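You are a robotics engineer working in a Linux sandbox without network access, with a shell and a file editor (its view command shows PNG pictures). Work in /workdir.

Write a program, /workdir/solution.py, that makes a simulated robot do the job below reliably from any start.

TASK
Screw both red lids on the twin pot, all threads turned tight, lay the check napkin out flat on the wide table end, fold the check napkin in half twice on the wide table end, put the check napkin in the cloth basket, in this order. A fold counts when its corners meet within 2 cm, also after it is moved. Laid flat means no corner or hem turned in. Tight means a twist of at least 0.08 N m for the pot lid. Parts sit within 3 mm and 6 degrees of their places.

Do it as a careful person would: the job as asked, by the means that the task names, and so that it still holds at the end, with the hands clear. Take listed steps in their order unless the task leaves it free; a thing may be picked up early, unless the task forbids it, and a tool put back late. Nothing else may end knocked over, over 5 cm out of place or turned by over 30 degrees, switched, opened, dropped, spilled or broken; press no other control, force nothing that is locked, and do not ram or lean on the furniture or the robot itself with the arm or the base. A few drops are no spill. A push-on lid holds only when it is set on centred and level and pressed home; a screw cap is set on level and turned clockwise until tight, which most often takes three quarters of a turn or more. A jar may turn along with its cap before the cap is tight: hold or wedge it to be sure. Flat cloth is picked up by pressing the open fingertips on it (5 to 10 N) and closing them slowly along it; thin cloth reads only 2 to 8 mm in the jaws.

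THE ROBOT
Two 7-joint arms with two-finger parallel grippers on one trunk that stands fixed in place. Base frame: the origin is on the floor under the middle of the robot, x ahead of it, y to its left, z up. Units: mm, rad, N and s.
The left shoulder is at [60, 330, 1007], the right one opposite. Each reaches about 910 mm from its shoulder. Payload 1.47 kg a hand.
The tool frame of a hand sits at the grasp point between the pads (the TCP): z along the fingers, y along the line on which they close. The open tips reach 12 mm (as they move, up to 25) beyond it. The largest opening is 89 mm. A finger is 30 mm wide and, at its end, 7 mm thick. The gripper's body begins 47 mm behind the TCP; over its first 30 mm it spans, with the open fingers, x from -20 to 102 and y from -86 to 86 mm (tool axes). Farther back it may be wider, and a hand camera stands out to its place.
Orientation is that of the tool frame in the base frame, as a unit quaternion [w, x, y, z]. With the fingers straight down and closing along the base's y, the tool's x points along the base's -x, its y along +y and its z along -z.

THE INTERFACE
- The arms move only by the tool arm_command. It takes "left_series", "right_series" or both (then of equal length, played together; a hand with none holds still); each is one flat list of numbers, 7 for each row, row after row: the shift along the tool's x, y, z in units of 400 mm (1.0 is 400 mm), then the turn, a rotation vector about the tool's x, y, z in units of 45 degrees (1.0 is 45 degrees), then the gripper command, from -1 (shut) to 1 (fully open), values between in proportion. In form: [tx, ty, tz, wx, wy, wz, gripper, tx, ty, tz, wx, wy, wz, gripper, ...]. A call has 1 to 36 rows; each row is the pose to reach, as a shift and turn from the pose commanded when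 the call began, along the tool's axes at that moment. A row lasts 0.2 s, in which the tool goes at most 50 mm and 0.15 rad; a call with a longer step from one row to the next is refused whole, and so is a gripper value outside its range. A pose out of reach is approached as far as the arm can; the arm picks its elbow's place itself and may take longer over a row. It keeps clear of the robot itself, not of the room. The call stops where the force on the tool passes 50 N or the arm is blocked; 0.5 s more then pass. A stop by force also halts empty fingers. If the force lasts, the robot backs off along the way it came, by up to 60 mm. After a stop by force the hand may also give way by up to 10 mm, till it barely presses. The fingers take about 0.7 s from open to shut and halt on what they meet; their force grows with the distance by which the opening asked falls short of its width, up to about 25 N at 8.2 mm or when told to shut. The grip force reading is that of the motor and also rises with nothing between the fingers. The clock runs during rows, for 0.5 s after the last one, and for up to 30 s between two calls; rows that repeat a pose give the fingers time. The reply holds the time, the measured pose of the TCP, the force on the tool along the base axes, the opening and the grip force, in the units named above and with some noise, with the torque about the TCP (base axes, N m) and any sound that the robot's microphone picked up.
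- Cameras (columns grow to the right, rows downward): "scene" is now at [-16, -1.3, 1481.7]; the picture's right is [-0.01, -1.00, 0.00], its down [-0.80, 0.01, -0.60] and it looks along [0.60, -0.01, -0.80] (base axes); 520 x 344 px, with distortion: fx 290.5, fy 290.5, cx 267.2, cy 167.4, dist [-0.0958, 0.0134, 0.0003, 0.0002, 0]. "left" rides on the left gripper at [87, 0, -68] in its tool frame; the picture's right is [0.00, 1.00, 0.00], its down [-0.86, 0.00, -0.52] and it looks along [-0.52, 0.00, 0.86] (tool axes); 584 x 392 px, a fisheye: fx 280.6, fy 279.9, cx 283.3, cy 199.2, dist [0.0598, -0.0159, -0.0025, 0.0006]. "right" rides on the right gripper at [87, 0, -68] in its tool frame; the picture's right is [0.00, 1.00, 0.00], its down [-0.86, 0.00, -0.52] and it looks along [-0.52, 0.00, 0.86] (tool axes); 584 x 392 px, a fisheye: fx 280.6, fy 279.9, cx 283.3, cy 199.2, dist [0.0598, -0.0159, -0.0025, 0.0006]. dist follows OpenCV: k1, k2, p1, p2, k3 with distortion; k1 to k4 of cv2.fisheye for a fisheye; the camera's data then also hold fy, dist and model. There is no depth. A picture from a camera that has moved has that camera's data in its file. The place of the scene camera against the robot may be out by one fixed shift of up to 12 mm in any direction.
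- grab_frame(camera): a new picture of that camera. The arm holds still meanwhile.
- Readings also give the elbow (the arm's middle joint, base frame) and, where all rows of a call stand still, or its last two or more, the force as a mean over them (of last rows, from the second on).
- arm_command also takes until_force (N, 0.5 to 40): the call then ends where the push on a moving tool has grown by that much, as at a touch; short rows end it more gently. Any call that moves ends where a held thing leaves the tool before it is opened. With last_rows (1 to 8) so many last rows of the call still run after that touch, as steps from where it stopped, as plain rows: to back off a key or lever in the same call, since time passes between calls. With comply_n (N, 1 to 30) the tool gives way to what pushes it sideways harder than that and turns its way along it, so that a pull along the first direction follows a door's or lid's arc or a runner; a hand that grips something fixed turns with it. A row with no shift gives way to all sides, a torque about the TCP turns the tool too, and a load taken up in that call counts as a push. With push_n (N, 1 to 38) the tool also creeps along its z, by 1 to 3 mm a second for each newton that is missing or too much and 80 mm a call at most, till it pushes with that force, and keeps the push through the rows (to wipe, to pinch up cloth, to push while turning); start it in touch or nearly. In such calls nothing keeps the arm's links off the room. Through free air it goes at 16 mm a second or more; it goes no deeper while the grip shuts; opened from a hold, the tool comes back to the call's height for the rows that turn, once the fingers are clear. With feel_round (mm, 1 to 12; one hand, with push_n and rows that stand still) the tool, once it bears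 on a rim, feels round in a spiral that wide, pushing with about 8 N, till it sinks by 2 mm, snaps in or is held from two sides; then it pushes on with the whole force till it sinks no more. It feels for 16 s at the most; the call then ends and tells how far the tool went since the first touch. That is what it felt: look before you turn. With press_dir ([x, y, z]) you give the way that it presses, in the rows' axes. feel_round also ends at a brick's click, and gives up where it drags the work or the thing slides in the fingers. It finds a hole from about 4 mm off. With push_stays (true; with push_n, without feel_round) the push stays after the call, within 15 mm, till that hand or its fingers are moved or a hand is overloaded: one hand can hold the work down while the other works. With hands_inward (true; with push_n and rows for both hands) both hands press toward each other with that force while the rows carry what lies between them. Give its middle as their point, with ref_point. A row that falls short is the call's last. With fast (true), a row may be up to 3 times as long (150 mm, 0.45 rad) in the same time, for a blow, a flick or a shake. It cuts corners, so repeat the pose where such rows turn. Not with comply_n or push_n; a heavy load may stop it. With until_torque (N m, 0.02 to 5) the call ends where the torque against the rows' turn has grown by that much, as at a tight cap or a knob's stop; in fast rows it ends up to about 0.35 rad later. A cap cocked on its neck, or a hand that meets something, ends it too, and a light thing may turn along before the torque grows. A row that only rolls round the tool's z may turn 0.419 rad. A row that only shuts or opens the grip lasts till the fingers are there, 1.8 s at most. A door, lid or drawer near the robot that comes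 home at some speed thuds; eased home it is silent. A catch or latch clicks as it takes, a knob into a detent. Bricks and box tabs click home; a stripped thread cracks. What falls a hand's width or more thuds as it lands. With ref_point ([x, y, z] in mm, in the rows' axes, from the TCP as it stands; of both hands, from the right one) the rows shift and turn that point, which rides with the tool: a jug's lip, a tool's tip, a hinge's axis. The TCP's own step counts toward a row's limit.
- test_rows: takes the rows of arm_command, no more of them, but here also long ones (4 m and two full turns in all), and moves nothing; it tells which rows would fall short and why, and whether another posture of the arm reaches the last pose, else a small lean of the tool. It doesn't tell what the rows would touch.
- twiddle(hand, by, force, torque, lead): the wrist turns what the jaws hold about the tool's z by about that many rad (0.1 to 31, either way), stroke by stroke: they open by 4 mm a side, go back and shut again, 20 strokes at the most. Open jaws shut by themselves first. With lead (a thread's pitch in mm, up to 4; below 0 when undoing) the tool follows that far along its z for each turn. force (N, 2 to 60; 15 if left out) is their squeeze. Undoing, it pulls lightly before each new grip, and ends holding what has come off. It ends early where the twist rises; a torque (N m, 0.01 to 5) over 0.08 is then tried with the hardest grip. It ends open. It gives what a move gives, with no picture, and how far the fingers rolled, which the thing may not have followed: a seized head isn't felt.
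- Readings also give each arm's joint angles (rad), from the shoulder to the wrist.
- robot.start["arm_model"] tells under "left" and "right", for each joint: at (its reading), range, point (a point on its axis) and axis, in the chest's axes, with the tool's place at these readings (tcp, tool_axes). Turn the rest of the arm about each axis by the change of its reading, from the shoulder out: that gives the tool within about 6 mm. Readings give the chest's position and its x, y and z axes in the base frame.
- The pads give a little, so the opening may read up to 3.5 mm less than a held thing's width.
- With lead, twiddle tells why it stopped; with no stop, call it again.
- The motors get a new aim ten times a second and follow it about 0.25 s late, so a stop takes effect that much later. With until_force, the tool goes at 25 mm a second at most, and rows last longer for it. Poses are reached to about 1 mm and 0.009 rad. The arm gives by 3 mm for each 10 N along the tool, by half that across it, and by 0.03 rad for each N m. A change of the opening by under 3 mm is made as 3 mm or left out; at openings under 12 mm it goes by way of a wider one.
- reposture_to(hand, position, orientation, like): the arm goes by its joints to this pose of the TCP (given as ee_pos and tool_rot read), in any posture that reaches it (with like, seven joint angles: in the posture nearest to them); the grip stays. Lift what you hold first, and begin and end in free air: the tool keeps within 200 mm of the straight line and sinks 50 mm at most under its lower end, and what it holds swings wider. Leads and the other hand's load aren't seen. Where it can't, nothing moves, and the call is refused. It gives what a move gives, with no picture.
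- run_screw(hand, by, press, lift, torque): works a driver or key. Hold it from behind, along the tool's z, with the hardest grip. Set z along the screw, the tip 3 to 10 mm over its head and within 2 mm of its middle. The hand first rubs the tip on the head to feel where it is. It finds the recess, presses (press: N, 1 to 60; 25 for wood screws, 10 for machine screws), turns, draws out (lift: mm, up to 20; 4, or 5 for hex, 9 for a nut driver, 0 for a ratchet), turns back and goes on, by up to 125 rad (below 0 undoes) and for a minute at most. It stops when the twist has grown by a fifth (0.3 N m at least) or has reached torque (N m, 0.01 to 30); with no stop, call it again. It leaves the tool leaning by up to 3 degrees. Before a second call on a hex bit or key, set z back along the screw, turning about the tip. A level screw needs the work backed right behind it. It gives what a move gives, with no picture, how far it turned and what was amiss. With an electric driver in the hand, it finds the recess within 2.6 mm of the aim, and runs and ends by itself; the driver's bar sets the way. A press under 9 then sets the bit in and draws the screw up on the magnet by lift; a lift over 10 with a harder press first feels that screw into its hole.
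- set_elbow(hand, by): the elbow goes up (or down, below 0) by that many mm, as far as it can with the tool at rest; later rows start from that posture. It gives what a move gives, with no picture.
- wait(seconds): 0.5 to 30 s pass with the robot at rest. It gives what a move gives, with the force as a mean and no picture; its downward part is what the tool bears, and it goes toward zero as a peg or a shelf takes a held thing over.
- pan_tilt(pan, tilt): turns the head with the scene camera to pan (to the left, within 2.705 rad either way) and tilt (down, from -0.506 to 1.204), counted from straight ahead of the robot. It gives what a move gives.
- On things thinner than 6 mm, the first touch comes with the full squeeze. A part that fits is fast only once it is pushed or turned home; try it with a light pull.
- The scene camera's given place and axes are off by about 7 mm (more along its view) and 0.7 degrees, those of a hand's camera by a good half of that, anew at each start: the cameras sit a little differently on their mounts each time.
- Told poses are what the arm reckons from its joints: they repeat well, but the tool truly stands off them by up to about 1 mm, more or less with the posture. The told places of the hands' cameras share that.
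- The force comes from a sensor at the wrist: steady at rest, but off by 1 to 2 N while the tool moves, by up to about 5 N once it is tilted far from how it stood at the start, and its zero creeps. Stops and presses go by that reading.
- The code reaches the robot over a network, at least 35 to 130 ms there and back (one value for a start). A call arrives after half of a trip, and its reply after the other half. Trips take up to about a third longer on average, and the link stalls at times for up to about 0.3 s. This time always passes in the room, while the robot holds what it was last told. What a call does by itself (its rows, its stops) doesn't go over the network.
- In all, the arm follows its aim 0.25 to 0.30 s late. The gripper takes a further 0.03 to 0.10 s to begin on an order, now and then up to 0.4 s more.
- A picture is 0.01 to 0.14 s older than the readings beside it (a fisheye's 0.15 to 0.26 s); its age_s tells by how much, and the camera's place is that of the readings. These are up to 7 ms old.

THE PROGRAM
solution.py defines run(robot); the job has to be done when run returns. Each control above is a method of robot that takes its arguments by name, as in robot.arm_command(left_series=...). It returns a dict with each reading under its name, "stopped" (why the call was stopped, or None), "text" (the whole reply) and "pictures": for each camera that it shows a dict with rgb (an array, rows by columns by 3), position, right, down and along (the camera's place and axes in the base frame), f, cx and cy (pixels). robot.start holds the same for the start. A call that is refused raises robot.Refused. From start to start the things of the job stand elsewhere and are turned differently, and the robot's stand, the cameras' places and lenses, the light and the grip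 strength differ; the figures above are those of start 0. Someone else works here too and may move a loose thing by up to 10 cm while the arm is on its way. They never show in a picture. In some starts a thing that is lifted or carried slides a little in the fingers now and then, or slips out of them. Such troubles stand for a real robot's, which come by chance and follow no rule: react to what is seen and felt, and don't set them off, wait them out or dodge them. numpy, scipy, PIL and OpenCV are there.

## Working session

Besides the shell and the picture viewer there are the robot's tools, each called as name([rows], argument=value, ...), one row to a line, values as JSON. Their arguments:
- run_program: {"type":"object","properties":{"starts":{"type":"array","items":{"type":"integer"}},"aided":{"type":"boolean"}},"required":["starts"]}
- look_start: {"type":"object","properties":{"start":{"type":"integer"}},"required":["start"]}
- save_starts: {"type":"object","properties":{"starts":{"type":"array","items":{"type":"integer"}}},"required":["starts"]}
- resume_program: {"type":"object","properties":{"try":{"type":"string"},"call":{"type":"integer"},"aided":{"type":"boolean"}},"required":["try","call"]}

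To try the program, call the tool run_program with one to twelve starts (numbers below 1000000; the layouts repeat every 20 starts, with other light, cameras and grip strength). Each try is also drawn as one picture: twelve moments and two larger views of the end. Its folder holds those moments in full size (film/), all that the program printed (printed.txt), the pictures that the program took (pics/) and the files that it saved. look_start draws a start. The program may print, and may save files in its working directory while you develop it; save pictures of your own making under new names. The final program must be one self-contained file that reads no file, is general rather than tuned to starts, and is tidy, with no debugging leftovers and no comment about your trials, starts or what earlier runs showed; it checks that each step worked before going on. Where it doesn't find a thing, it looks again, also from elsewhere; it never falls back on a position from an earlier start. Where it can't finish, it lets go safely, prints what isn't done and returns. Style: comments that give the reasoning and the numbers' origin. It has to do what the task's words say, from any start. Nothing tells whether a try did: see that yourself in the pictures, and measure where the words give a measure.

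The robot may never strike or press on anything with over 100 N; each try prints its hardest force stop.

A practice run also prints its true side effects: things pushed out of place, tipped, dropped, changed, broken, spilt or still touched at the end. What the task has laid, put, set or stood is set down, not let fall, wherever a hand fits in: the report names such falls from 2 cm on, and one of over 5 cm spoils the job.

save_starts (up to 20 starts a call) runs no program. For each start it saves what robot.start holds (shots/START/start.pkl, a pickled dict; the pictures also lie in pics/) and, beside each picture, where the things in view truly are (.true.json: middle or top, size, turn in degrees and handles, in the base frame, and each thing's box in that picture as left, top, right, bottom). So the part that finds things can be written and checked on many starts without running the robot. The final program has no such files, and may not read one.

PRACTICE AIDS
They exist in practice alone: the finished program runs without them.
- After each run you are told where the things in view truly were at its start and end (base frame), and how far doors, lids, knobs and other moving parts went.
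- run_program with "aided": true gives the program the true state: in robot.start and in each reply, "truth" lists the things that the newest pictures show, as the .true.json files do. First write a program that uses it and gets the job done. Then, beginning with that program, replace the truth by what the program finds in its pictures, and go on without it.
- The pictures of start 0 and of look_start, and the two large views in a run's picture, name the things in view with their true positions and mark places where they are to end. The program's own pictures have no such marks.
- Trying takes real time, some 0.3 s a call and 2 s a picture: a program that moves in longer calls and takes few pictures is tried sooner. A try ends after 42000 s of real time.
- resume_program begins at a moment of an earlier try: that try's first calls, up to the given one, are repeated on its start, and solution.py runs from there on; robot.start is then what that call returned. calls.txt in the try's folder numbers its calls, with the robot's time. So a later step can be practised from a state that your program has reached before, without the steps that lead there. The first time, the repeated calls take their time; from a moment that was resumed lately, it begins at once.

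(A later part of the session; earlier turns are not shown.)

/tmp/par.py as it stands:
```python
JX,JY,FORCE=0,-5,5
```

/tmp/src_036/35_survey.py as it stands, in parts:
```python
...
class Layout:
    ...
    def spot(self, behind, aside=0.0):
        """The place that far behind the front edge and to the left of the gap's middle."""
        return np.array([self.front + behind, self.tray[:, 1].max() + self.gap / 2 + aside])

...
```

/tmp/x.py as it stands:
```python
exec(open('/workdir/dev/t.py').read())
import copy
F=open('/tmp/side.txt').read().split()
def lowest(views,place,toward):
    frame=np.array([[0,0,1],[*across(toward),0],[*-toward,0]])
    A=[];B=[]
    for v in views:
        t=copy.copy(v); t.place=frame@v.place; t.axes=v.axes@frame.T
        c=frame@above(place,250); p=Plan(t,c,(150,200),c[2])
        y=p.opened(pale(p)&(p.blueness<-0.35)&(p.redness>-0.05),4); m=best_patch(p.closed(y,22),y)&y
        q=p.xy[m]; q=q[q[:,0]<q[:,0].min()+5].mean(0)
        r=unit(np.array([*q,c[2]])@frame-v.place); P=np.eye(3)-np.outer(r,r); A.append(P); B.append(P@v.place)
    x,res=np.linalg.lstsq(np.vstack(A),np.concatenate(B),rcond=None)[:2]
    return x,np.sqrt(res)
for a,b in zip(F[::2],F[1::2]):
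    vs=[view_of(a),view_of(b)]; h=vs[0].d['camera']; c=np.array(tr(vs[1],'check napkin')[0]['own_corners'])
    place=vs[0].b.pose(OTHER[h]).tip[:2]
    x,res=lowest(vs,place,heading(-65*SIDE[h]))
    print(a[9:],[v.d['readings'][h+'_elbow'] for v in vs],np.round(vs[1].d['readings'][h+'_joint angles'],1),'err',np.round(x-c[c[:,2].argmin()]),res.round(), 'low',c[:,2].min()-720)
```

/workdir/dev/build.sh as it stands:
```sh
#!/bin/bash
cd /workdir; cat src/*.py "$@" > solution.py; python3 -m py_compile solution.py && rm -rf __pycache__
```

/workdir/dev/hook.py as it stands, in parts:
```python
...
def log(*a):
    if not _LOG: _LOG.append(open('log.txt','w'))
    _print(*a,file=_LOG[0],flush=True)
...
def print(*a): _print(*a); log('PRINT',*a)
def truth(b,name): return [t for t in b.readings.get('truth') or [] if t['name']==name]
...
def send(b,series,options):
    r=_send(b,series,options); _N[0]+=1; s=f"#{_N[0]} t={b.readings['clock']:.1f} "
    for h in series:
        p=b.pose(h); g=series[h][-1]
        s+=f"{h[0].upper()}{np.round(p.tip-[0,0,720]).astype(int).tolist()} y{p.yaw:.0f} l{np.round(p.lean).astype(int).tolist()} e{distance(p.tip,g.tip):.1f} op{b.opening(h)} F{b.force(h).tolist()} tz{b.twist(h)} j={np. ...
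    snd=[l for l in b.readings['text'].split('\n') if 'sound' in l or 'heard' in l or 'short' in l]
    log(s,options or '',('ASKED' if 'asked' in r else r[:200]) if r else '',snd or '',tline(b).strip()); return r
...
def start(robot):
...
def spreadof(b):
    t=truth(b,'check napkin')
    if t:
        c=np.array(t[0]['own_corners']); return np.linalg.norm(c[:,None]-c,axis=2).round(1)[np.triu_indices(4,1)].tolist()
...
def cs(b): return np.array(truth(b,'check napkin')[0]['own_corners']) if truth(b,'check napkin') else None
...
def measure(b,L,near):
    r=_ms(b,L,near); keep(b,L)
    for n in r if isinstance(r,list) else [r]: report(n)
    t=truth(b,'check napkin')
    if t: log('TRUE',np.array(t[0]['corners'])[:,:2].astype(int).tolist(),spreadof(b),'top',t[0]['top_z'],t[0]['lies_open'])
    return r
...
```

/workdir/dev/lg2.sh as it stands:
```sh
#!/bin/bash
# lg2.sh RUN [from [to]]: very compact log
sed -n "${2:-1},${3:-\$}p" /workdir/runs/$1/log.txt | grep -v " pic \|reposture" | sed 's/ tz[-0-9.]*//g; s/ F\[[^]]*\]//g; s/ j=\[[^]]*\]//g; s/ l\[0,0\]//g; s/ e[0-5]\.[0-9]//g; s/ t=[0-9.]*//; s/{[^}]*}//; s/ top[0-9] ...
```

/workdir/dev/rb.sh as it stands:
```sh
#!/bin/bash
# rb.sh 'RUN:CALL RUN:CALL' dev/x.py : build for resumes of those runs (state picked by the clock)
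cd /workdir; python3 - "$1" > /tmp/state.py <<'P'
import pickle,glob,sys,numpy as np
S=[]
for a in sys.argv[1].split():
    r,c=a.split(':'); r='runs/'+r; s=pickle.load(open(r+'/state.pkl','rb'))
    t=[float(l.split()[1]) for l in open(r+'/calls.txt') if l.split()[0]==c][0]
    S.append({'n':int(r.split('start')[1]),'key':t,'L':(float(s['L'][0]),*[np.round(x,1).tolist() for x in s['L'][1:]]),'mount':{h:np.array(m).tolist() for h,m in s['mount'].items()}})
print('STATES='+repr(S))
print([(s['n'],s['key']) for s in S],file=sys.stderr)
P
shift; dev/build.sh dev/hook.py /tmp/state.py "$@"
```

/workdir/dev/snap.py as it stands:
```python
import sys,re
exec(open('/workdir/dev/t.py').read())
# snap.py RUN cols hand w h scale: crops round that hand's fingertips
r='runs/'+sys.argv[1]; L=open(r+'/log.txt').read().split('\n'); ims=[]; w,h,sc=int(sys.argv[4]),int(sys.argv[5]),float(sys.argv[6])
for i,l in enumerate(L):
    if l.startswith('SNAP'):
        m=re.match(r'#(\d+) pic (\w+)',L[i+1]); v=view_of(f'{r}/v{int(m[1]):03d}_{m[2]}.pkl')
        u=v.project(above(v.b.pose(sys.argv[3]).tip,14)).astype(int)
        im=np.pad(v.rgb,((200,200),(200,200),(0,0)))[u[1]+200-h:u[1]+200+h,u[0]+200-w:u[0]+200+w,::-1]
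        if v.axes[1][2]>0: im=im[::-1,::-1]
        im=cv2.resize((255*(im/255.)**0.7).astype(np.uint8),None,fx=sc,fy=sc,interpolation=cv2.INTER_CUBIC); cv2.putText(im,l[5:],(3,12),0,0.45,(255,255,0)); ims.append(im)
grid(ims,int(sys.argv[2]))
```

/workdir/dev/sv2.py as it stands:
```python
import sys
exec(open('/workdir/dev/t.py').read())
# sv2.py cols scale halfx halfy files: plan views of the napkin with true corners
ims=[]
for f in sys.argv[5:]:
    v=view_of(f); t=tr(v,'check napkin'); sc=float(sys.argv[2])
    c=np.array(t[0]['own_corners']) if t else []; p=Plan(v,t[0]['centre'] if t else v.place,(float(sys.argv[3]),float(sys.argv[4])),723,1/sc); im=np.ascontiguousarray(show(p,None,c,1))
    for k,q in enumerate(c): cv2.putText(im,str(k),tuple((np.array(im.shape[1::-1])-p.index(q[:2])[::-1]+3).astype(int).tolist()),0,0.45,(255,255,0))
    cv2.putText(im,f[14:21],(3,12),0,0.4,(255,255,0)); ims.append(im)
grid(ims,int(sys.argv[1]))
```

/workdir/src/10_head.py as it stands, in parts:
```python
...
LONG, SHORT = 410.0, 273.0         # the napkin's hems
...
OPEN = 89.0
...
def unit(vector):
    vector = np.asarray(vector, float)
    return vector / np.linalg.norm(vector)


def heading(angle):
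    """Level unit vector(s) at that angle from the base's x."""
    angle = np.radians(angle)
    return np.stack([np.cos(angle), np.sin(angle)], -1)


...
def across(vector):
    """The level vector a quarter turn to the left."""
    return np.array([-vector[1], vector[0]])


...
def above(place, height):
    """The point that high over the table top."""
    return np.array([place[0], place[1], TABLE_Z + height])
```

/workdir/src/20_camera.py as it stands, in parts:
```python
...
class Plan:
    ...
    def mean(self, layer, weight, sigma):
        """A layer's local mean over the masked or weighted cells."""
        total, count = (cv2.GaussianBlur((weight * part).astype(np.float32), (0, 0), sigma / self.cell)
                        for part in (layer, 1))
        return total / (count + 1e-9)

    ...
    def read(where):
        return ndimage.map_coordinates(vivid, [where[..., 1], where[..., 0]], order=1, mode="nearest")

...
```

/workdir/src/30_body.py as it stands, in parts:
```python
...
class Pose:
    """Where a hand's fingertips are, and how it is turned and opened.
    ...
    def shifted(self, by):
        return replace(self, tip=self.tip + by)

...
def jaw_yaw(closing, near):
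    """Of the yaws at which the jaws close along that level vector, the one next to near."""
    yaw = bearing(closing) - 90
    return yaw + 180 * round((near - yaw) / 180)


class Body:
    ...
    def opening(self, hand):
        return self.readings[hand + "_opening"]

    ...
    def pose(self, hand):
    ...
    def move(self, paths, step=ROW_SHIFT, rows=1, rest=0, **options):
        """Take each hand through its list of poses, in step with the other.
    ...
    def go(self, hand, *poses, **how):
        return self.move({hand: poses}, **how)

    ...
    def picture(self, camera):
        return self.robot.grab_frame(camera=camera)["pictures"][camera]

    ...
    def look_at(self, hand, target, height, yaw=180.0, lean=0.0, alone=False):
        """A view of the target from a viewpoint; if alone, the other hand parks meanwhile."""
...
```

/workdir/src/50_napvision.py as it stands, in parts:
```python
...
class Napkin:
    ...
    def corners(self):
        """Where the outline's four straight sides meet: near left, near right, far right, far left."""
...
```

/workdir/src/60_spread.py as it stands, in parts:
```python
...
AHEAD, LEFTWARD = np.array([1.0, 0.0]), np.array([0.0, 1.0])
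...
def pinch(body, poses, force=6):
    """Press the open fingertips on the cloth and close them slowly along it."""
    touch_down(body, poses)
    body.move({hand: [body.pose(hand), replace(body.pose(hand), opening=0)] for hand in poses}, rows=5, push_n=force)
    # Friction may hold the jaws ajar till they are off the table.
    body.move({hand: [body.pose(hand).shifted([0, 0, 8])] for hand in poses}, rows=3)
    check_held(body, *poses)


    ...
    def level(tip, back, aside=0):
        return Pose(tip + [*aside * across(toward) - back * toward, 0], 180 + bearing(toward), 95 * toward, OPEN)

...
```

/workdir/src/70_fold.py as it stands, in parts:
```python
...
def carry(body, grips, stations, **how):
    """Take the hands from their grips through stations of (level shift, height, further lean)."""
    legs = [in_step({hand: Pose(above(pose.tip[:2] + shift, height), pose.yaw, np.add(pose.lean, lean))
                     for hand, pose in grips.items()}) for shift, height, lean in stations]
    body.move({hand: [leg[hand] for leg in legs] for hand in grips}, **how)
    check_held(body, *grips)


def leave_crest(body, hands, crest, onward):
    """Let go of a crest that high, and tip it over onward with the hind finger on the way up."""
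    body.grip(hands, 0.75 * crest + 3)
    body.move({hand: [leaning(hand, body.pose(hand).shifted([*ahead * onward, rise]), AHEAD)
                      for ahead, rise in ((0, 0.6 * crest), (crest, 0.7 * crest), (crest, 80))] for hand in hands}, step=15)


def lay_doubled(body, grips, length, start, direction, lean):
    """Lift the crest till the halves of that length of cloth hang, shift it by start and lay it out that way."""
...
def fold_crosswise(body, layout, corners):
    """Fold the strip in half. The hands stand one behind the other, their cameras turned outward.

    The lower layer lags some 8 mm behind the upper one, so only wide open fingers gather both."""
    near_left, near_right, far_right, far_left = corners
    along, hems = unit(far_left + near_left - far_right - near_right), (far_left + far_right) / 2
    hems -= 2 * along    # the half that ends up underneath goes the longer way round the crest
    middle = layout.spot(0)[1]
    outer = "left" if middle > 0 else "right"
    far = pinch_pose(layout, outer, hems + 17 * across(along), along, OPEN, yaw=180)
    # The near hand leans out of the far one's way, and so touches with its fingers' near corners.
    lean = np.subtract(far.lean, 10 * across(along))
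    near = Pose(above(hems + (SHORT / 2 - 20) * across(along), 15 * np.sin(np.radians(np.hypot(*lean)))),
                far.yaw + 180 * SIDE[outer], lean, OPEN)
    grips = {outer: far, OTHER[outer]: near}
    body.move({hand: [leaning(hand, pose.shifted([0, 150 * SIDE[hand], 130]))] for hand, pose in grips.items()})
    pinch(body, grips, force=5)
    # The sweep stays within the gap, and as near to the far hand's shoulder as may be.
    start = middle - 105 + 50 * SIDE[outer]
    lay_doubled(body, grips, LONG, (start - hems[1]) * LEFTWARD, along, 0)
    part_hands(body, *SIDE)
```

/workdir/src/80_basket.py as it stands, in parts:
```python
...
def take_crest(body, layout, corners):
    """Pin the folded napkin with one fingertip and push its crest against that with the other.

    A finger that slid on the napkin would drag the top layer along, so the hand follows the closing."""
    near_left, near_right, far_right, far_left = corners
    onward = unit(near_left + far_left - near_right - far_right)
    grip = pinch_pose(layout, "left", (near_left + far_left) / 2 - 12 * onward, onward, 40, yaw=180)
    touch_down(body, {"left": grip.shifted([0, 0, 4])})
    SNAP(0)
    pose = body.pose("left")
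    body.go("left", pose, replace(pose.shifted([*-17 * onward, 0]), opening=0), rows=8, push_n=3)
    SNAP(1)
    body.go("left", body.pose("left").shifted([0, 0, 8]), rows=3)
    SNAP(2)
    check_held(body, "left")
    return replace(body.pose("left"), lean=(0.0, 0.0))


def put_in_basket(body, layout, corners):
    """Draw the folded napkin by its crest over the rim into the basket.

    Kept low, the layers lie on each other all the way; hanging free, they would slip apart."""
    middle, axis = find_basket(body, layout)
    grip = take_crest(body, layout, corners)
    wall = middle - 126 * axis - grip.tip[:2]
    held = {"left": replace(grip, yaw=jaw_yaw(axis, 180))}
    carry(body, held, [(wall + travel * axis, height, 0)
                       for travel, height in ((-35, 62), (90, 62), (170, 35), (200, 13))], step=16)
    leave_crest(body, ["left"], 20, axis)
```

View /tmp/m1.png

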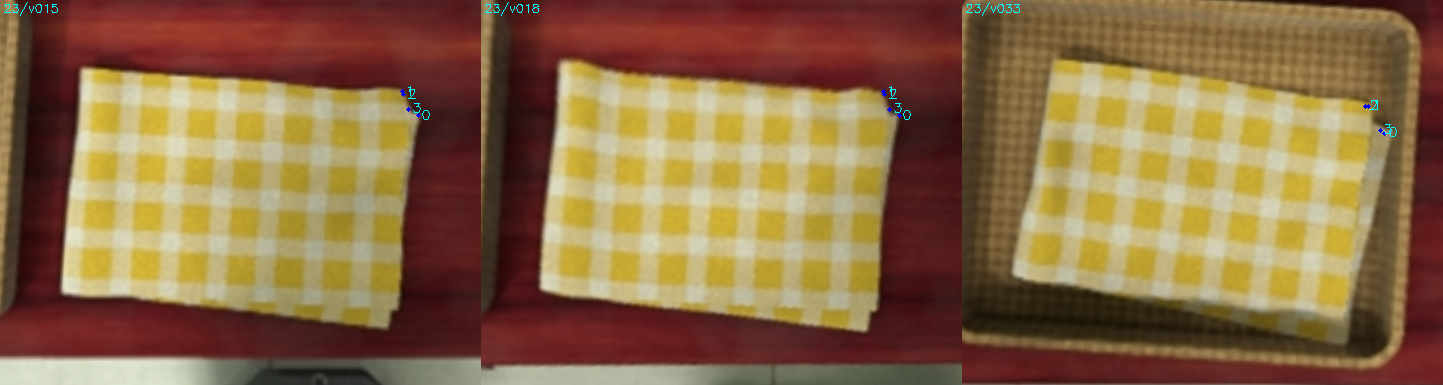

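```bash
cd /workdir
python3 - <<'P'
def sub(f,a,b,n=1):
    s=open(f).read(); assert a in s,(f,a); open(f,'w').write(s.replace(a,b,n))
sub('src/70_fold.py','''    along, hems = unit(far_left + near_left - far_right - near_right), (far_left + far_right) / 2
    hems -= 2 * along    # the half that ends up underneath goes the longer way round the crest
''','''    hems = (far_left + far_right) / 2
    along = across(unit(hems - (near_left + near_right) / 2))
    hems -= along    # the half that ends up underneath goes the longer way round the crest
''')
sub('src/70_fold.py','''lay_doubled(body, grips, LONG, (start - hems[1]) * LEFTWARD, along, 0)''','''lay_doubled(body, grips, LONG, (start - hems[1]) * LEFTWARD + DX * AHEAD, along, 0)''')
sub('src/60_spread.py','''    body.move({hand: [body.pose(hand), replace(body.pose(hand), opening=0)] for hand in poses}, rows=5, push_n=force)
''','''    level = {hand: replace(pose, tip=np.array([*pose.tip[:2], body.pose(hand).tip[2]])) for hand, pose in poses.items()}
    body.move({hand: [pose, replace(pose, opening=0)] for hand, pose in level.items()}, rows=5, push_n=force)
''')
sub('src/80_basket.py','(170, 35), (200, 13)','(180, 35), (213, 13)')
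sub('src/80_basket.py','leave_crest(body, ["left"], 20, axis)','leave_crest(body, ["left"], 16, axis)')
sub('dev/hook.py','''{np.round(p.tip-[0,0,720]).astype(int).tolist()} y''','''{np.round(p.tip-[0,0,720],1).tolist() if p.tip[2]<735 else np.round(p.tip-[0,0,720]).astype(int).tolist()} y''')
P
cat > dev/k5.py <<'E'
def run(robot):
    b,L=start(robot)
    def both(near): return np.mean([n.corners() for n in measure(b,L,near)],0)
    try:
        c=np.array(truth(b,'check napkin')[0]['corners'])[[0,1,2,3],:2]+[[0,DN],[0,DN],[0,0],[0,0]]+[0,DY]
        fold_crosswise(b,L,c); print('fold2',spreadof(b))
        c=both(L.spot(95,100))
        put_in_basket(b,L,c); print('basket',spreadof(b)); b.look_at('left',above(L.basket.mean(0),0),300,lean=15)
    except Setback as e: print('SETBACK',e)
    print(b.readings['clock'],round(_time.time()-_T0))
E
echo 'DX,DN,DY=0,0,0' > /tmp/par.py; dev/rb.sh '042_start23:60' /tmp/par.py dev/k5.py
```

```text
[(23, 153.0)]
```

resume_program(try="042_start23", call=60, aided=true)

```text
start 23: the program ran to its end; ended at 226 s after 24 calls; force stops 0; side effects: none; picture: runs/046_start23/film.png
truly, at the start (base frame, mm): twin pot middle [687.0, -292.0, 759.0], turned -94.0 degrees; pot lid middle [586.0, -240.0, 731.0], turned -94.0 degrees; pot lid middle [579.0, -330.0, 731.0], turned -94.0 degrees; check napkin middle [681.0, 21.0, 739.0], its own corners [[618.0, 74.0, 724.0], [660.0, -60.0, 731.0], [633.0, -90.0, 738.0], [725.0, 94.0, 721.0]], 30% lying open; wide table end top [665.0, 0.0, 720.0], turned 90.0 degrees; cloth basket top [609.0, 397.0, 724.0], turned -94.0 degrees; cloth basket middle [609.0, 397.0, 737.0], turned -94.0 degrees; dish cloth middle [581.0, -601.0, 723.0], its own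 corners [[644.0, -657.0, 721.0], [645.0, -650.0, 723.0], [642.0, -650.0, 724.0], [639.0, -655.0, 725.0]], 27% lying open; food container middle [760.0, -590.0, 746.0], turned 94.0 degrees
truly, at the end (base frame, mm): twin pot middle [687.0, -292.0, 759.0], turned -94.0 degrees; pot lid middle [586.0, -240.0, 731.0], turned -94.0 degrees; pot lid middle [579.0, -330.0, 731.0], turned -94.0 degrees; check napkin middle [608.0, 390.0, 727.0], its own corners [[651.0, 274.0, 729.0], [655.0, 281.0, 731.0], [674.0, 299.0, 725.0], [655.0, 286.0, 731.0]], 27% lying open; wide table end top [665.0, 0.0, 720.0], turned 90.0 degrees; cloth basket top [609.0, 397.0, 724.0], turned -94.0 degrees; cloth basket middle [609.0, 397.0, 737.0], turned -94.0 degrees; pastry brush middle [795.0, 540.0, 726.0], turned -94.0 degrees; dish cloth middle [581.0, -601.0, 723.0], its own corners [[644.0, -657.0, 721.0], [645.0, -650.0, 723.0], [642.0, -650.0, 724.0], [639.0, -655.0, 725.0]], 27% lying open; pot tray middle [632.0, -288.0, 726.0], turned -94.0 degrees
fold2 [10.1, 10.5, 18.5, 5.5, 11.2, 11.1]
basket [8.3, 34.2, 12.8, 26.9, 5.0, 23.8]
225.5 507
```

```bash
cd /workdir; dev/lg2.sh 046_start23; echo 'DX,DN,DY=28,0,0.5' > /tmp/par.py; dev/rb.sh '042_start23:60' /tmp/par.py dev/k5.py
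```

```text
STATE 23
>> fold_crosswise
#1 L[625,195,129] y180 op88.9 R[528,-105,133] y360 l[10,0] op88.9 | [[647,254,721],[638,-162,721],[637,-162,722],[648,250,721]] o0.51
#2 L[625.0,45.6,-7.7] y180 op88.9 R[526.1,45.1,-4.4] y360 l[10,0] op88.9 
#3 L[626.1,44.1,2.3] y180 e10.1 op10.1 R[525.9,45.7,3.0] y360 l[10,0] e7.4 op2.9 | [[650,212,721],[634,-124,721],[632,-124,723],[650,208,721]] o0.41
#4 L[624.7,45.5,6.9] y180 op9.7 R[524.8,44.7,7.1] y360 l[10,0] op2.9 | [[649,212,721],[634,-124,721],[632,-124,722],[650,208,721]] o0.41
#5 L[625,-20,185] y180 op9.7 R[525,-18,185] y360 l[10,0] op2.9 | [[631,-14,723],[642,-18,737],[639,-26,735],[641,-8,735]] o0.05
#6 L[625.7,201.2,5.4] y180 op9.7 R[526.6,201.6,6.1] y360 l[10,0] op2.9 | [[633,25,723],[640,32,724],[638,31,729],[637,42,728]] o0.22
#7 L[625.8,201.7,5.3] y180 op36.7 R[526.0,200.9,5.8] y360 l[10,0] op36.7 | [[633,25,722],[640,32,724],[638,31,729],[637,42,728]] o0.24
#8 L[626,246,85] y180 op36.7 R[526,246,87] y360 l[16,0] op36.7 | [[633,25,722],[640,32,724],[638,31,729],[637,42,728]] o0.26
#9 L[625,377,136] y180 op36.7 R[526,115,136] y360 l[16,0] op36.7 
PRINT fold2 [10.1, 10.5, 18.5, 5.5, 11.2, 11.1]
#10 L[542,135,266] y180 l[16,0] op88.9 R[351,-440,240] y180 op86.8 
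#13 L[534,129,287] y10 op88.9 R[351,-440,240] y180 op86.8 
SEEN [[512, 242], [502, 31], [641, 27], [651, 238]] sides [211, 139, 212, 139] gaps [0, 4, 2, 4] area 0.265
SEEN [[512, 244], [501, 34], [640, 28], [650, 241]] sides [210, 139, 213, 138] gaps [2, 4, 2, 2] area 0.267
TRUE [[503, 33], [633, 25], [649, 233], [512, 239]] [10.1, 10.5, 18.5, 5.5, 11.2, 11.1] 735.0 0.26
>> put_in_basket
#15 L[589,396,254] y180 l[15,0] op88.9 
#17 L[579.2,229.1,7.2] y177 op39.6 
#18 L[579.0,212.8,2.4] y177 op9.7 | [[633,24,722],[640,31,724],[638,30,729],[637,40,728]] o0.24
#19 L[579.2,212.5,8.9] y177 op9.4 | [[633,23,722],[640,29,724],[638,29,729],[637,39,728]] o0.24
#20 L[614.3,483.9,12.9] y176 op9.4 | [[651,274,729],[655,281,731],[674,299,725],[655,286,731]] o0.26
#21 L[614.4,483.9,13.3] y176 op14.4 | [[651,274,729],[655,281,731],[674,299,725],[655,286,731]] o0.27
#22 L[616,500,94] y176 op14.0 
PRINT basket [8.3, 34.2, 12.8, 26.9, 5.0, 23.8]
#23 L[587,397,188] y180 l[15,0] op88.9 
PRINT 225.5 507
[(23, 153.0)]
```

resume_program(try="042_start23", call=60, aided=true)

```text
start 23: the program ran to its end; ended at 220 s after 24 calls; force stops 0; side effects: none; picture: runs/047_start23/film.png
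truly, at the start (base frame, mm): twin pot middle [687.0, -292.0, 759.0], turned -94.0 degrees; pot lid middle [586.0, -240.0, 731.0], turned -94.0 degrees; pot lid middle [579.0, -330.0, 731.0], turned -94.0 degrees; check napkin middle [681.0, 21.0, 739.0], its own corners [[618.0, 74.0, 724.0], [660.0, -60.0, 731.0], [633.0, -90.0, 738.0], [725.0, 94.0, 721.0]], 30% lying open; wide table end top [665.0, 0.0, 720.0], turned 90.0 degrees; cloth basket top [609.0, 397.0, 724.0], turned -94.0 degrees; cloth basket middle [609.0, 397.0, 737.0], turned -94.0 degrees; dish cloth middle [581.0, -601.0, 723.0], its own corners [[644.0, -657.0, 721.0], [645.0, -650.0, 723.0], [642.0, -650.0, 724.0], [639.0, -655.0, 725.0]], 27% lying open; food container middle [760.0, -590.0, 746.0], turned 94.0 degrees
truly, at the end (base frame, mm): twin pot middle [687.0, -292.0, 759.0], turned -94.0 degrees; pot lid middle [586.0, -240.0, 731.0], turned -94.0 degrees; pot lid middle [579.0, -330.0, 731.0], turned -94.0 degrees; check napkin middle [612.0, 396.0, 727.0], its own corners [[669.0, 287.0, 728.0], [670.0, 292.0, 729.0], [676.0, 304.0, 731.0], [670.0, 290.0, 728.0]], 26% lying open; wide table end top [665.0, 0.0, 720.0], turned 90.0 degrees; cloth basket top [609.0, 397.0, 724.0], turned -94.0 degrees; cloth basket middle [609.0, 397.0, 737.0], turned -94.0 degrees; pastry brush middle [795.0, 540.0, 726.0], turned -94.0 degrees; dish cloth middle [581.0, -601.0, 723.0], its own corners [[644.0, -657.0, 721.0], [645.0, -650.0, 723.0], [642.0, -650.0, 724.0], [639.0, -655.0, 725.0]], 27% lying open; pot tray middle [632.0, -288.0, 726.0], turned -94.0 degrees
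fold2 [5.1, 5.4, 10.7, 2.2, 5.7, 5.8]
basket [5.2, 18.6, 3.2, 13.6, 2.2, 15.5]
220.1 385
```

```bash
cd /workdir; dev/lg2.sh 047_start23
```

```text
STATE 23
>> fold_crosswise
#1 L[625,195,129] y180 op88.9 R[527,-105,133] y360 l[10,0] op88.9 | [[647,254,721],[638,-162,721],[637,-162,722],[648,250,721]] o0.51
#2 L[624.9,45.5,-6.8] y180 op88.9 R[526.2,46.1,-4.7] y360 l[10,0] op88.9 
#3 L[627.4,44.0,2.2] y180 e9.3 op10.4 R[526.7,46.5,3.2] y360 l[10,0] e8.0 op3.2 | [[651,212,721],[636,-124,721],[634,-124,723],[652,208,721]] o0.41
#4 L[625.5,45.4,6.0] y180 op10.4 R[525.0,45.1,6.6] y360 l[10,0] op2.9 | [[650,212,721],[636,-124,721],[634,-124,723],[651,208,721]] o0.41
#5 L[653,-18,185] y180 l[4,0] op10.4 R[555,-18,185] y360 l[14,0] op2.9 | [[663,-19,726],[669,-21,736],[669,-29,738],[671,-3,737]] o0.05
#6 L[653.8,201.2,5.7] y180 op10.4 R[554.3,200.6,6.0] y360 l[10,0] op2.9 | [[667,27,722],[670,31,724],[669,31,725],[672,36,725]] o0.22
#7 L[653.6,201.6,5.6] y180 op36.4 R[553.5,200.6,5.2] y360 l[10,0] op36.7 | [[667,27,722],[670,31,723],[669,31,725],[672,36,725]] o0.24
#8 L[654,246,86] y180 op36.4 R[554,245,85] y360 l[22,0] op36.7 | [[667,27,722],[670,31,723],[669,31,725],[672,36,725]] o0.26
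#9 L[653,376,136] y180 op36.4 R[554,115,135] y360 l[22,0] op36.7 
PRINT fold2 [5.1, 5.4, 10.7, 2.2, 5.7, 5.8]
#10 L[544,135,266] y180 l[16,0] op88.9 R[349,-439,241] y180 op88.9 
#13 L[534,128,286] y10 op88.9 R[350,-440,240] y180 op88.9 
SEEN [[539, 241], [534, 30], [673, 27], [678, 238]] sides [211, 138, 211, 139] gaps [2, 4, 4, 2] area 0.265
SEEN [[538, 243], [533, 31], [670, 28], [677, 241]] sides [212, 138, 213, 139] gaps [4, 4, 4, 1] area 0.266
TRUE [[539, 238], [534, 31], [667, 27], [676, 234]] [5.1, 5.4, 10.7, 2.2, 5.7, 5.8] 734.0 0.26
>> put_in_basket
#15 L[589,397,253] y180 l[15,0] op88.9 
#17 L[608.4,228.3,8.3] y178 op39.6 
#18 L[607.3,211.8,2.3] y178 e6.1 op2.9 | [[667,27,721],[670,31,723],[669,32,726],[673,35,724]] o0.24
#19 L[607.5,211.3,8.7] y178 op2.9 | [[668,25,721],[671,30,723],[670,31,726],[674,34,724]] o0.24
#20 L[616.0,483.9,13.6] y176 op2.9 | [[669,287,728],[670,292,729],[676,304,731],[670,290,728]] o0.25
#21 L[615.8,484.1,12.8] y176 op14.8 
#22 L[617,501,93] y176 op14.8 | [[669,287,728],[670,292,729],[676,304,731],[670,290,728]] o0.26
PRINT basket [5.2, 18.6, 3.2, 13.6, 2.2, 15.5]
#23 L[587,397,188] y180 l[15,0] op88.9 
PRINT 220.1 385
```

```bash
cd /workdir; python3 dev/sv2.py 2 2.4 110 140 runs/046_start23/v011_left.pkl runs/046_start23/v024_left.pkl runs/047_start23/v011_left.pkl runs/047_start23/v024_left.pkl
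```

```text
(no output)
```

View /tmp/m.png

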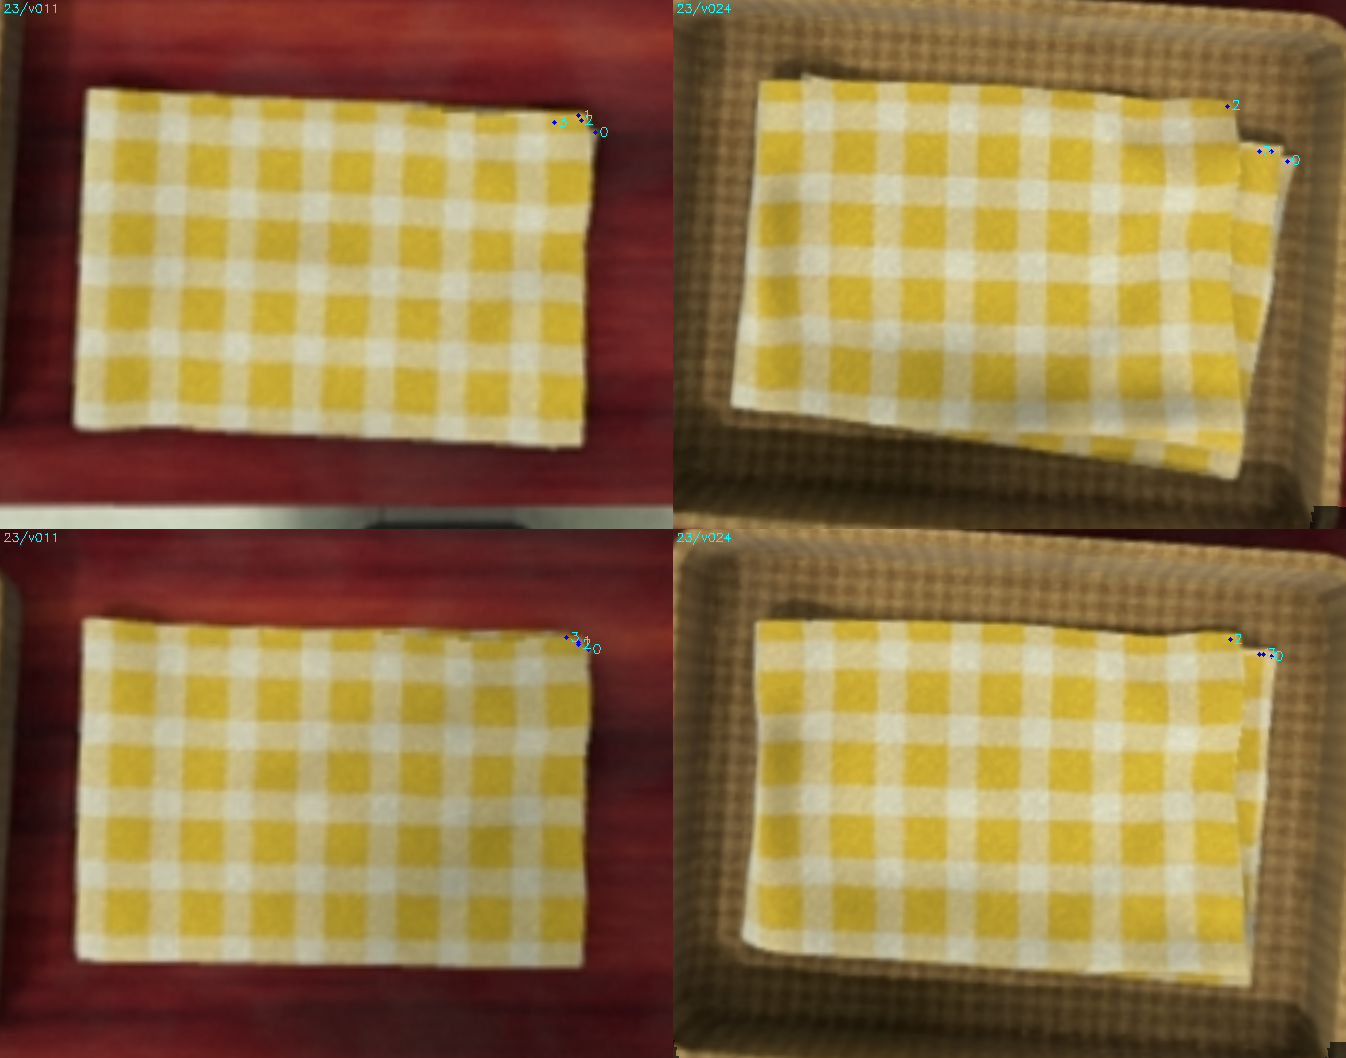

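```bash
cd /workdir; sed -n '70,78p' runs/047_start23/calls.txt
cat > dev/k6.py <<'E'
def run(robot):
    b,L=start(robot)
    try:
        c=np.array([[538.5,242],[533.5,30.5],[671.5,27.5],[677.5,239.5]]); middle,axis=np.array([609.,397]),heading(86)
        c=c+[OFF,0]
        grip=take_crest(b,L,c); print('grip',b.opening('left'),cs(b).tolist())
        wall=middle-126*axis-grip.tip[:2]; held={'left':replace(grip,yaw=jaw_yaw(axis,180))}
        for part in PATH:
            carry(b,held,[((wall+t*axis) if t is not None else -150*axis,h,0) for t,h in part],step=16,rest=2); print('at',part[-1],b.opening('left'),cs(b).tolist()); b.picture('left')
        leave_crest(b,['left'],12,axis); print('basket',spreadof(b)); b.look_at('left',above(L.basket.mean(0),0),300,lean=15)
    except Setback as e: print('SETBACK',e)
    print(b.readings['clock'],round(_time.time()-_T0))
E
echo 'DX=0;OFF=0;PATH=[[(-90,130),(-70,228),(0,228)],[(8,200),(55,172),(102,140),(198,38),(228,12)]]' > /tmp/par.py; dev/rb.sh '047_start23:74' /tmp/par.py dev/k6.py
```

```text
70 186.8 s arm_command
71 186.9 s grab_frame
72 189.9 s reposture_to
73 196.0 s arm_command
74 196.1 s grab_frame
75 202.4 s arm_command
76 202.5 s grab_frame
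77 205.2 s arm_command
78 209.0 s arm_command
[(23, 196.1)]
```

resume_program(try="047_start23", call=74, aided=true)

```text
start 23: the program ran to its end; ended at 224 s after 11 calls; force stops 0; side effects: none; picture: runs/048_start23/film.png
truly, at the start (base frame, mm): twin pot middle [687.0, -292.0, 759.0], turned -94.0 degrees; pot lid middle [586.0, -240.0, 731.0], turned -94.0 degrees; pot lid middle [579.0, -330.0, 731.0], turned -94.0 degrees; check napkin middle [681.0, 21.0, 739.0], its own corners [[618.0, 74.0, 724.0], [660.0, -60.0, 731.0], [633.0, -90.0, 738.0], [725.0, 94.0, 721.0]], 30% lying open; wide table end top [665.0, 0.0, 720.0], turned 90.0 degrees; cloth basket top [609.0, 397.0, 724.0], turned -94.0 degrees; cloth basket middle [609.0, 397.0, 737.0], turned -94.0 degrees; dish cloth middle [581.0, -601.0, 723.0], its own corners [[644.0, -657.0, 721.0], [645.0, -650.0, 723.0], [642.0, -650.0, 724.0], [639.0, -655.0, 725.0]], 27% lying open; food container middle [760.0, -590.0, 746.0], turned 94.0 degrees
truly, at the end (base frame, mm): twin pot middle [687.0, -292.0, 759.0], turned -94.0 degrees; pot lid middle [586.0, -240.0, 731.0], turned -94.0 degrees; pot lid middle [579.0, -330.0, 731.0], turned -94.0 degrees; check napkin middle [607.0, 389.0, 733.0], its own corners [[537.0, 249.0, 766.0], [653.0, 276.0, 747.0], [667.0, 320.0, 725.0], [656.0, 302.0, 726.0]], 30% lying open; wide table end top [665.0, 0.0, 720.0], turned 90.0 degrees; cloth basket top [609.0, 404.0, 724.0], turned -94.0 degrees; cloth basket middle [609.0, 404.0, 737.0], turned -94.0 degrees; pastry brush middle [795.0, 540.0, 726.0], turned -94.0 degrees; dish cloth middle [581.0, -601.0, 723.0], its own corners [[644.0, -657.0, 721.0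], [645.0, -650.0, 723.0], [642.0, -650.0, 724.0], [639.0, -655.0, 725.0]], 27% lying open; pot tray middle [632.0, -288.0, 726.0], turned -94.0 degrees
grip 8.6 [[668.0, 25.0, 721.0], [671.0, 29.0, 723.0], [670.0, 29.0, 725.0], [673.0, 34.0, 724.0]]
at (0, 228) 8.6 [[514.0, 200.0, 721.0], [618.0, 224.0, 721.0], [663.0, 276.0, 771.0], [656.0, 258.0, 757.0]]
at (228, 12) 8.6 [[537.0, 242.0, 764.0], [653.0, 268.0, 748.0], [667.0, 313.0, 725.0], [656.0, 295.0, 727.0]]
basket [120.6, 153.7, 136.3, 51.1, 33.6, 21.1]
224.2 481
```

```bash
cd /workdir; dev/lg2.sh 048_start23 | grep -v PRINT
```

```text
STATE 23
#1 L[608.9,229.0,9.5] y178 op39.2 | [[667,27,722],[670,31,723],[669,31,725],[672,36,725]] o0.26
#2 L[608.9,211.3,2.3] y179 e7.2 op9.4 | [[668,26,721],[671,30,723],[670,30,725],[673,35,724]] o0.24
#3 L[609.3,211.2,9.3] y179 op8.6 | [[668,25,721],[671,29,723],[670,29,725],[673,34,724]] o0.24
#4 L[599,271,228] y176 op8.6 | [[514,200,721],[618,224,721],[663,276,771],[656,258,757]] o0.12
#6 L[618.0,498.0,11.4] y176 op8.6 | [[537,242,764],[653,268,748],[667,313,725],[656,295,727]] o0.29
#8 L[618.0,497.9,11.4] y176 op11.9 | [[537,242,765],[653,268,747],[667,313,725],[656,295,727]] o0.3
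#9 L[619,510,91] y176 op11.9 | [[537,249,766],[653,276,747],[667,320,725],[656,302,726]] o0.3
#10 L[587,396,188] y180 l[15,0] op88.9 
```

```bash
cd /workdir
python3 - <<'P'
def sub(f,a,b,n=1):
    s=open(f).read(); assert a in s,(f,a); open(f,'w').write(s.replace(a,b,n))
sub('src/80_basket.py','(near_left + far_left) / 2 - 12 * onward, onward, 40, yaw=180)','(near_left + far_left) / 2 - (BITE / 2 - 8) * onward + OFF * across(-onward), onward, BITE, yaw=180)')
sub('src/80_basket.py','pose.shifted([*-17 * onward, 0]), opening=0), rows=8, push_n=3)','pose.shifted([*(3 - BITE / 2) * onward, 0]), opening=0), rows=10, push_n=3)')
P
cat > dev/k6.py <<'E'
def run(robot):
    global SNAP
    b,L=start(robot)
    try:
        c=np.array([[538.5,242],[533.5,30.5],[671.5,27.5],[677.5,239.5]]); middle,axis=np.array([609.,397]),heading(86)
        if VIEW:
            b.go('right',Pose(above((470,-60),180),300,(20,0),OPEN),Pose(above((c[0,0]-65,c[0,1]-40),58),360,(60,0),OPEN),rest=2)
            def SNAP(tag):
                log('SNAP',tag,b.opening('left')); b.picture('right')
                if tag==2: b.go('right',Pose(above((400,-60),180),300,(20,0),OPEN))
        grip=take_crest(b,L,c); print('grip',b.opening('left'),cs(b).tolist())
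        wall=middle-126*axis-grip.tip[:2]; held={'left':replace(grip,yaw=jaw_yaw(axis,180))}
        for part in PATH:
            carry(b,held,[(wall+t*axis,h,0) for t,h in part],step=16,rest=2); print('at',part[-1],b.opening('left'),cs(b).tolist())
        leave_crest(b,['left'],BITE*0.55,axis); print('basket',spreadof(b)); b.look_at('left',above(L.basket.mean(0),0),300,lean=15)
    except Setback as e: print('SETBACK',e)
    print(b.readings['clock'],round(_time.time()-_T0))
E
echo 'VIEW=1;DX=0;OFF=0;BITE=64;PATH=[[(-110,110),(-90,205),(0,205)],[(8,176),(50,150),(90,122),(172,36),(198,12)]]' > /tmp/par.py; dev/rb.sh '047_start23:74' /tmp/par.py dev/k6.py
```

```text
[(23, 196.1)]
```

resume_program(try="047_start23", call=74, aided=true)

```text
start 23: the program ran to its end; ended at 235 s after 14 calls; force stops 0; side effects: none; picture: runs/049_start23/film.png
truly, at the start (base frame, mm): twin pot middle [687.0, -292.0, 759.0], turned -94.0 degrees; pot lid middle [586.0, -240.0, 731.0], turned -94.0 degrees; pot lid middle [579.0, -330.0, 731.0], turned -94.0 degrees; check napkin middle [681.0, 21.0, 739.0], its own corners [[618.0, 74.0, 724.0], [660.0, -60.0, 731.0], [633.0, -90.0, 738.0], [725.0, 94.0, 721.0]], 30% lying open; wide table end top [665.0, 0.0, 720.0], turned 90.0 degrees; cloth basket top [609.0, 397.0, 724.0], turned -94.0 degrees; cloth basket middle [609.0, 397.0, 737.0], turned -94.0 degrees; dish cloth middle [581.0, -601.0, 723.0], its own corners [[644.0, -657.0, 721.0], [645.0, -650.0, 723.0], [642.0, -650.0, 724.0], [639.0, -655.0, 725.0]], 27% lying open; food container middle [760.0, -590.0, 746.0], turned 94.0 degrees
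truly, at the end (base frame, mm): twin pot middle [687.0, -292.0, 759.0], turned -94.0 degrees; pot lid middle [586.0, -240.0, 731.0], turned -94.0 degrees; pot lid middle [579.0, -330.0, 731.0], turned -94.0 degrees; check napkin middle [611.0, 411.0, 729.0], its own corners [[654.0, 327.0, 734.0], [666.0, 309.0, 725.0], [680.0, 314.0, 725.0], [656.0, 320.0, 734.0]], 25% lying open; wide table end top [665.0, 0.0, 720.0], turned 90.0 degrees; cloth basket top [609.0, 397.0, 724.0], turned -94.0 degrees; cloth basket middle [609.0, 397.0, 737.0], turned -94.0 degrees; pastry brush middle [795.0, 540.0, 726.0], turned -94.0 degrees; pot tray middle [632.0, -288.0, 726.0], turned -94.0 degrees
grip 10.1 [[669.0, 29.0, 721.0], [672.0, 33.0, 723.0], [671.0, 33.0, 725.0], [674.0, 38.0, 724.0]]
at (0, 205) 10.1 [[652.0, 250.0, 760.0], [652.0, 248.0, 765.0], [665.0, 250.0, 773.0], [648.0, 258.0, 765.0]]
at (198, 12) 10.1 [[654.0, 327.0, 734.0], [666.0, 310.0, 725.0], [680.0, 315.0, 725.0], [656.0, 320.0, 734.0]]
basket [23.4, 30.4, 7.3, 14.9, 17.4, 26.3]
234.9 193
```

```bash
cd /workdir; python3 dev/snap.py 049_start23 3 left 110 70 2; cp /tmp/m.png /tmp/m0.png;  python3 dev/sv2.py 1 1.6 110 140 $(ls runs/049_start23/v*left.pkl | tail -1); python3 -c "
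import cv2,numpy as np
a,b=cv2.imread('/tmp/m0.png'),cv2.imread('/tmp/m.png'); b=np.pad(b,((0,0),(0,a.shape[1]-b.shape[1]),(0,0))); cv2.imwrite('/tmp/m.png',np.vstack([a,b]))"
```

```text
(no output)
```

View /tmp/m.png

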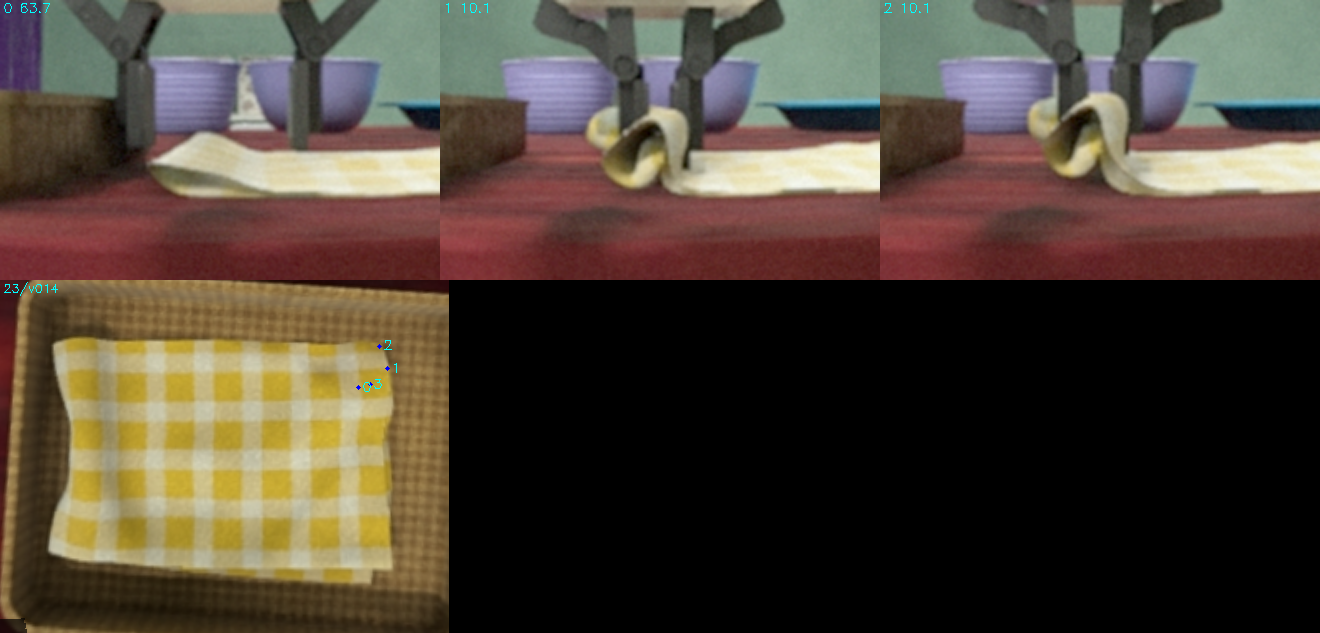

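```bash
cd /workdir; echo 'VIEW=0;DX=0;OFF=0;BITE=64;PATH=[[(-35,55),(80,55)],[(150,32),(192,12)]]' > /tmp/par.py; dev/rb.sh '047_start23:74' /tmp/par.py dev/k6.py
```

```text
[(23, 196.1)]
```

resume_program(try="047_start23", call=74, aided=true)

```text
start 23: the program ran to its end; ended at 220 s after 9 calls; force stops 0; side effects: none; picture: runs/050_start23/film.png
truly, at the start (base frame, mm): twin pot middle [687.0, -292.0, 759.0], turned -94.0 degrees; pot lid middle [586.0, -240.0, 731.0], turned -94.0 degrees; pot lid middle [579.0, -330.0, 731.0], turned -94.0 degrees; check napkin middle [681.0, 21.0, 739.0], its own corners [[618.0, 74.0, 724.0], [660.0, -60.0, 731.0], [633.0, -90.0, 738.0], [725.0, 94.0, 721.0]], 30% lying open; wide table end top [665.0, 0.0, 720.0], turned 90.0 degrees; cloth basket top [609.0, 397.0, 724.0], turned -94.0 degrees; cloth basket middle [609.0, 397.0, 737.0], turned -94.0 degrees; dish cloth middle [581.0, -601.0, 723.0], its own corners [[644.0, -657.0, 721.0], [645.0, -650.0, 723.0], [642.0, -650.0, 724.0], [639.0, -655.0, 725.0]], 27% lying open; food container middle [760.0, -590.0, 746.0], turned 94.0 degrees
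truly, at the end (base frame, mm): twin pot middle [687.0, -292.0, 759.0], turned -94.0 degrees; pot lid middle [586.0, -240.0, 731.0], turned -94.0 degrees; pot lid middle [579.0, -330.0, 731.0], turned -94.0 degrees; check napkin middle [608.0, 382.0, 728.0], its own corners [[657.0, 268.0, 743.0], [651.0, 278.0, 735.0], [674.0, 304.0, 725.0], [659.0, 272.0, 736.0]], 27% lying open; wide table end top [665.0, 0.0, 720.0], turned 90.0 degrees; cloth basket top [609.0, 397.0, 724.0], turned -94.0 degrees; cloth basket middle [609.0, 397.0, 737.0], turned -94.0 degrees; pastry brush middle [795.0, 540.0, 726.0], turned -94.0 degrees; dish cloth middle [581.0, -601.0, 723.0], its own corners [[644.0, -657.0, 721.0], [645.0, -650.0, 723.0], [642.0, -650.0, 724.0], [639.0, -655.0, 725.0]], 27% lying open; pot tray middle [632.0, -288.0, 726.0], turned -94.0 degrees
grip 9.7 [[668.0, 27.0, 721.0], [671.0, 31.0, 723.0], [670.0, 31.0, 726.0], [674.0, 35.0, 724.0]]
at (80, 55) 9.7 [[647.0, 166.0, 723.0], [645.0, 179.0, 726.0], [665.0, 206.0, 721.0], [653.0, 175.0, 726.0]]
at (192, 12) 9.7 [[657.0, 268.0, 743.0], [651.0, 278.0, 735.0], [673.0, 304.0, 725.0], [659.0, 272.0, 736.0]]
basket [14.1, 43.7, 8.3, 36.1, 10.0, 37.0]
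219.9 135
```

```bash
cd /workdir; echo 'VIEW=0;DX=0;OFF=20;BITE=72;PATH=[[(-50,60),(20,105),(70,105)],[(150,40),(186,12)]]' > /tmp/par.py; dev/rb.sh '047_start23:74' /tmp/par.py dev/k6.py
```

```text
[(23, 196.1)]
```

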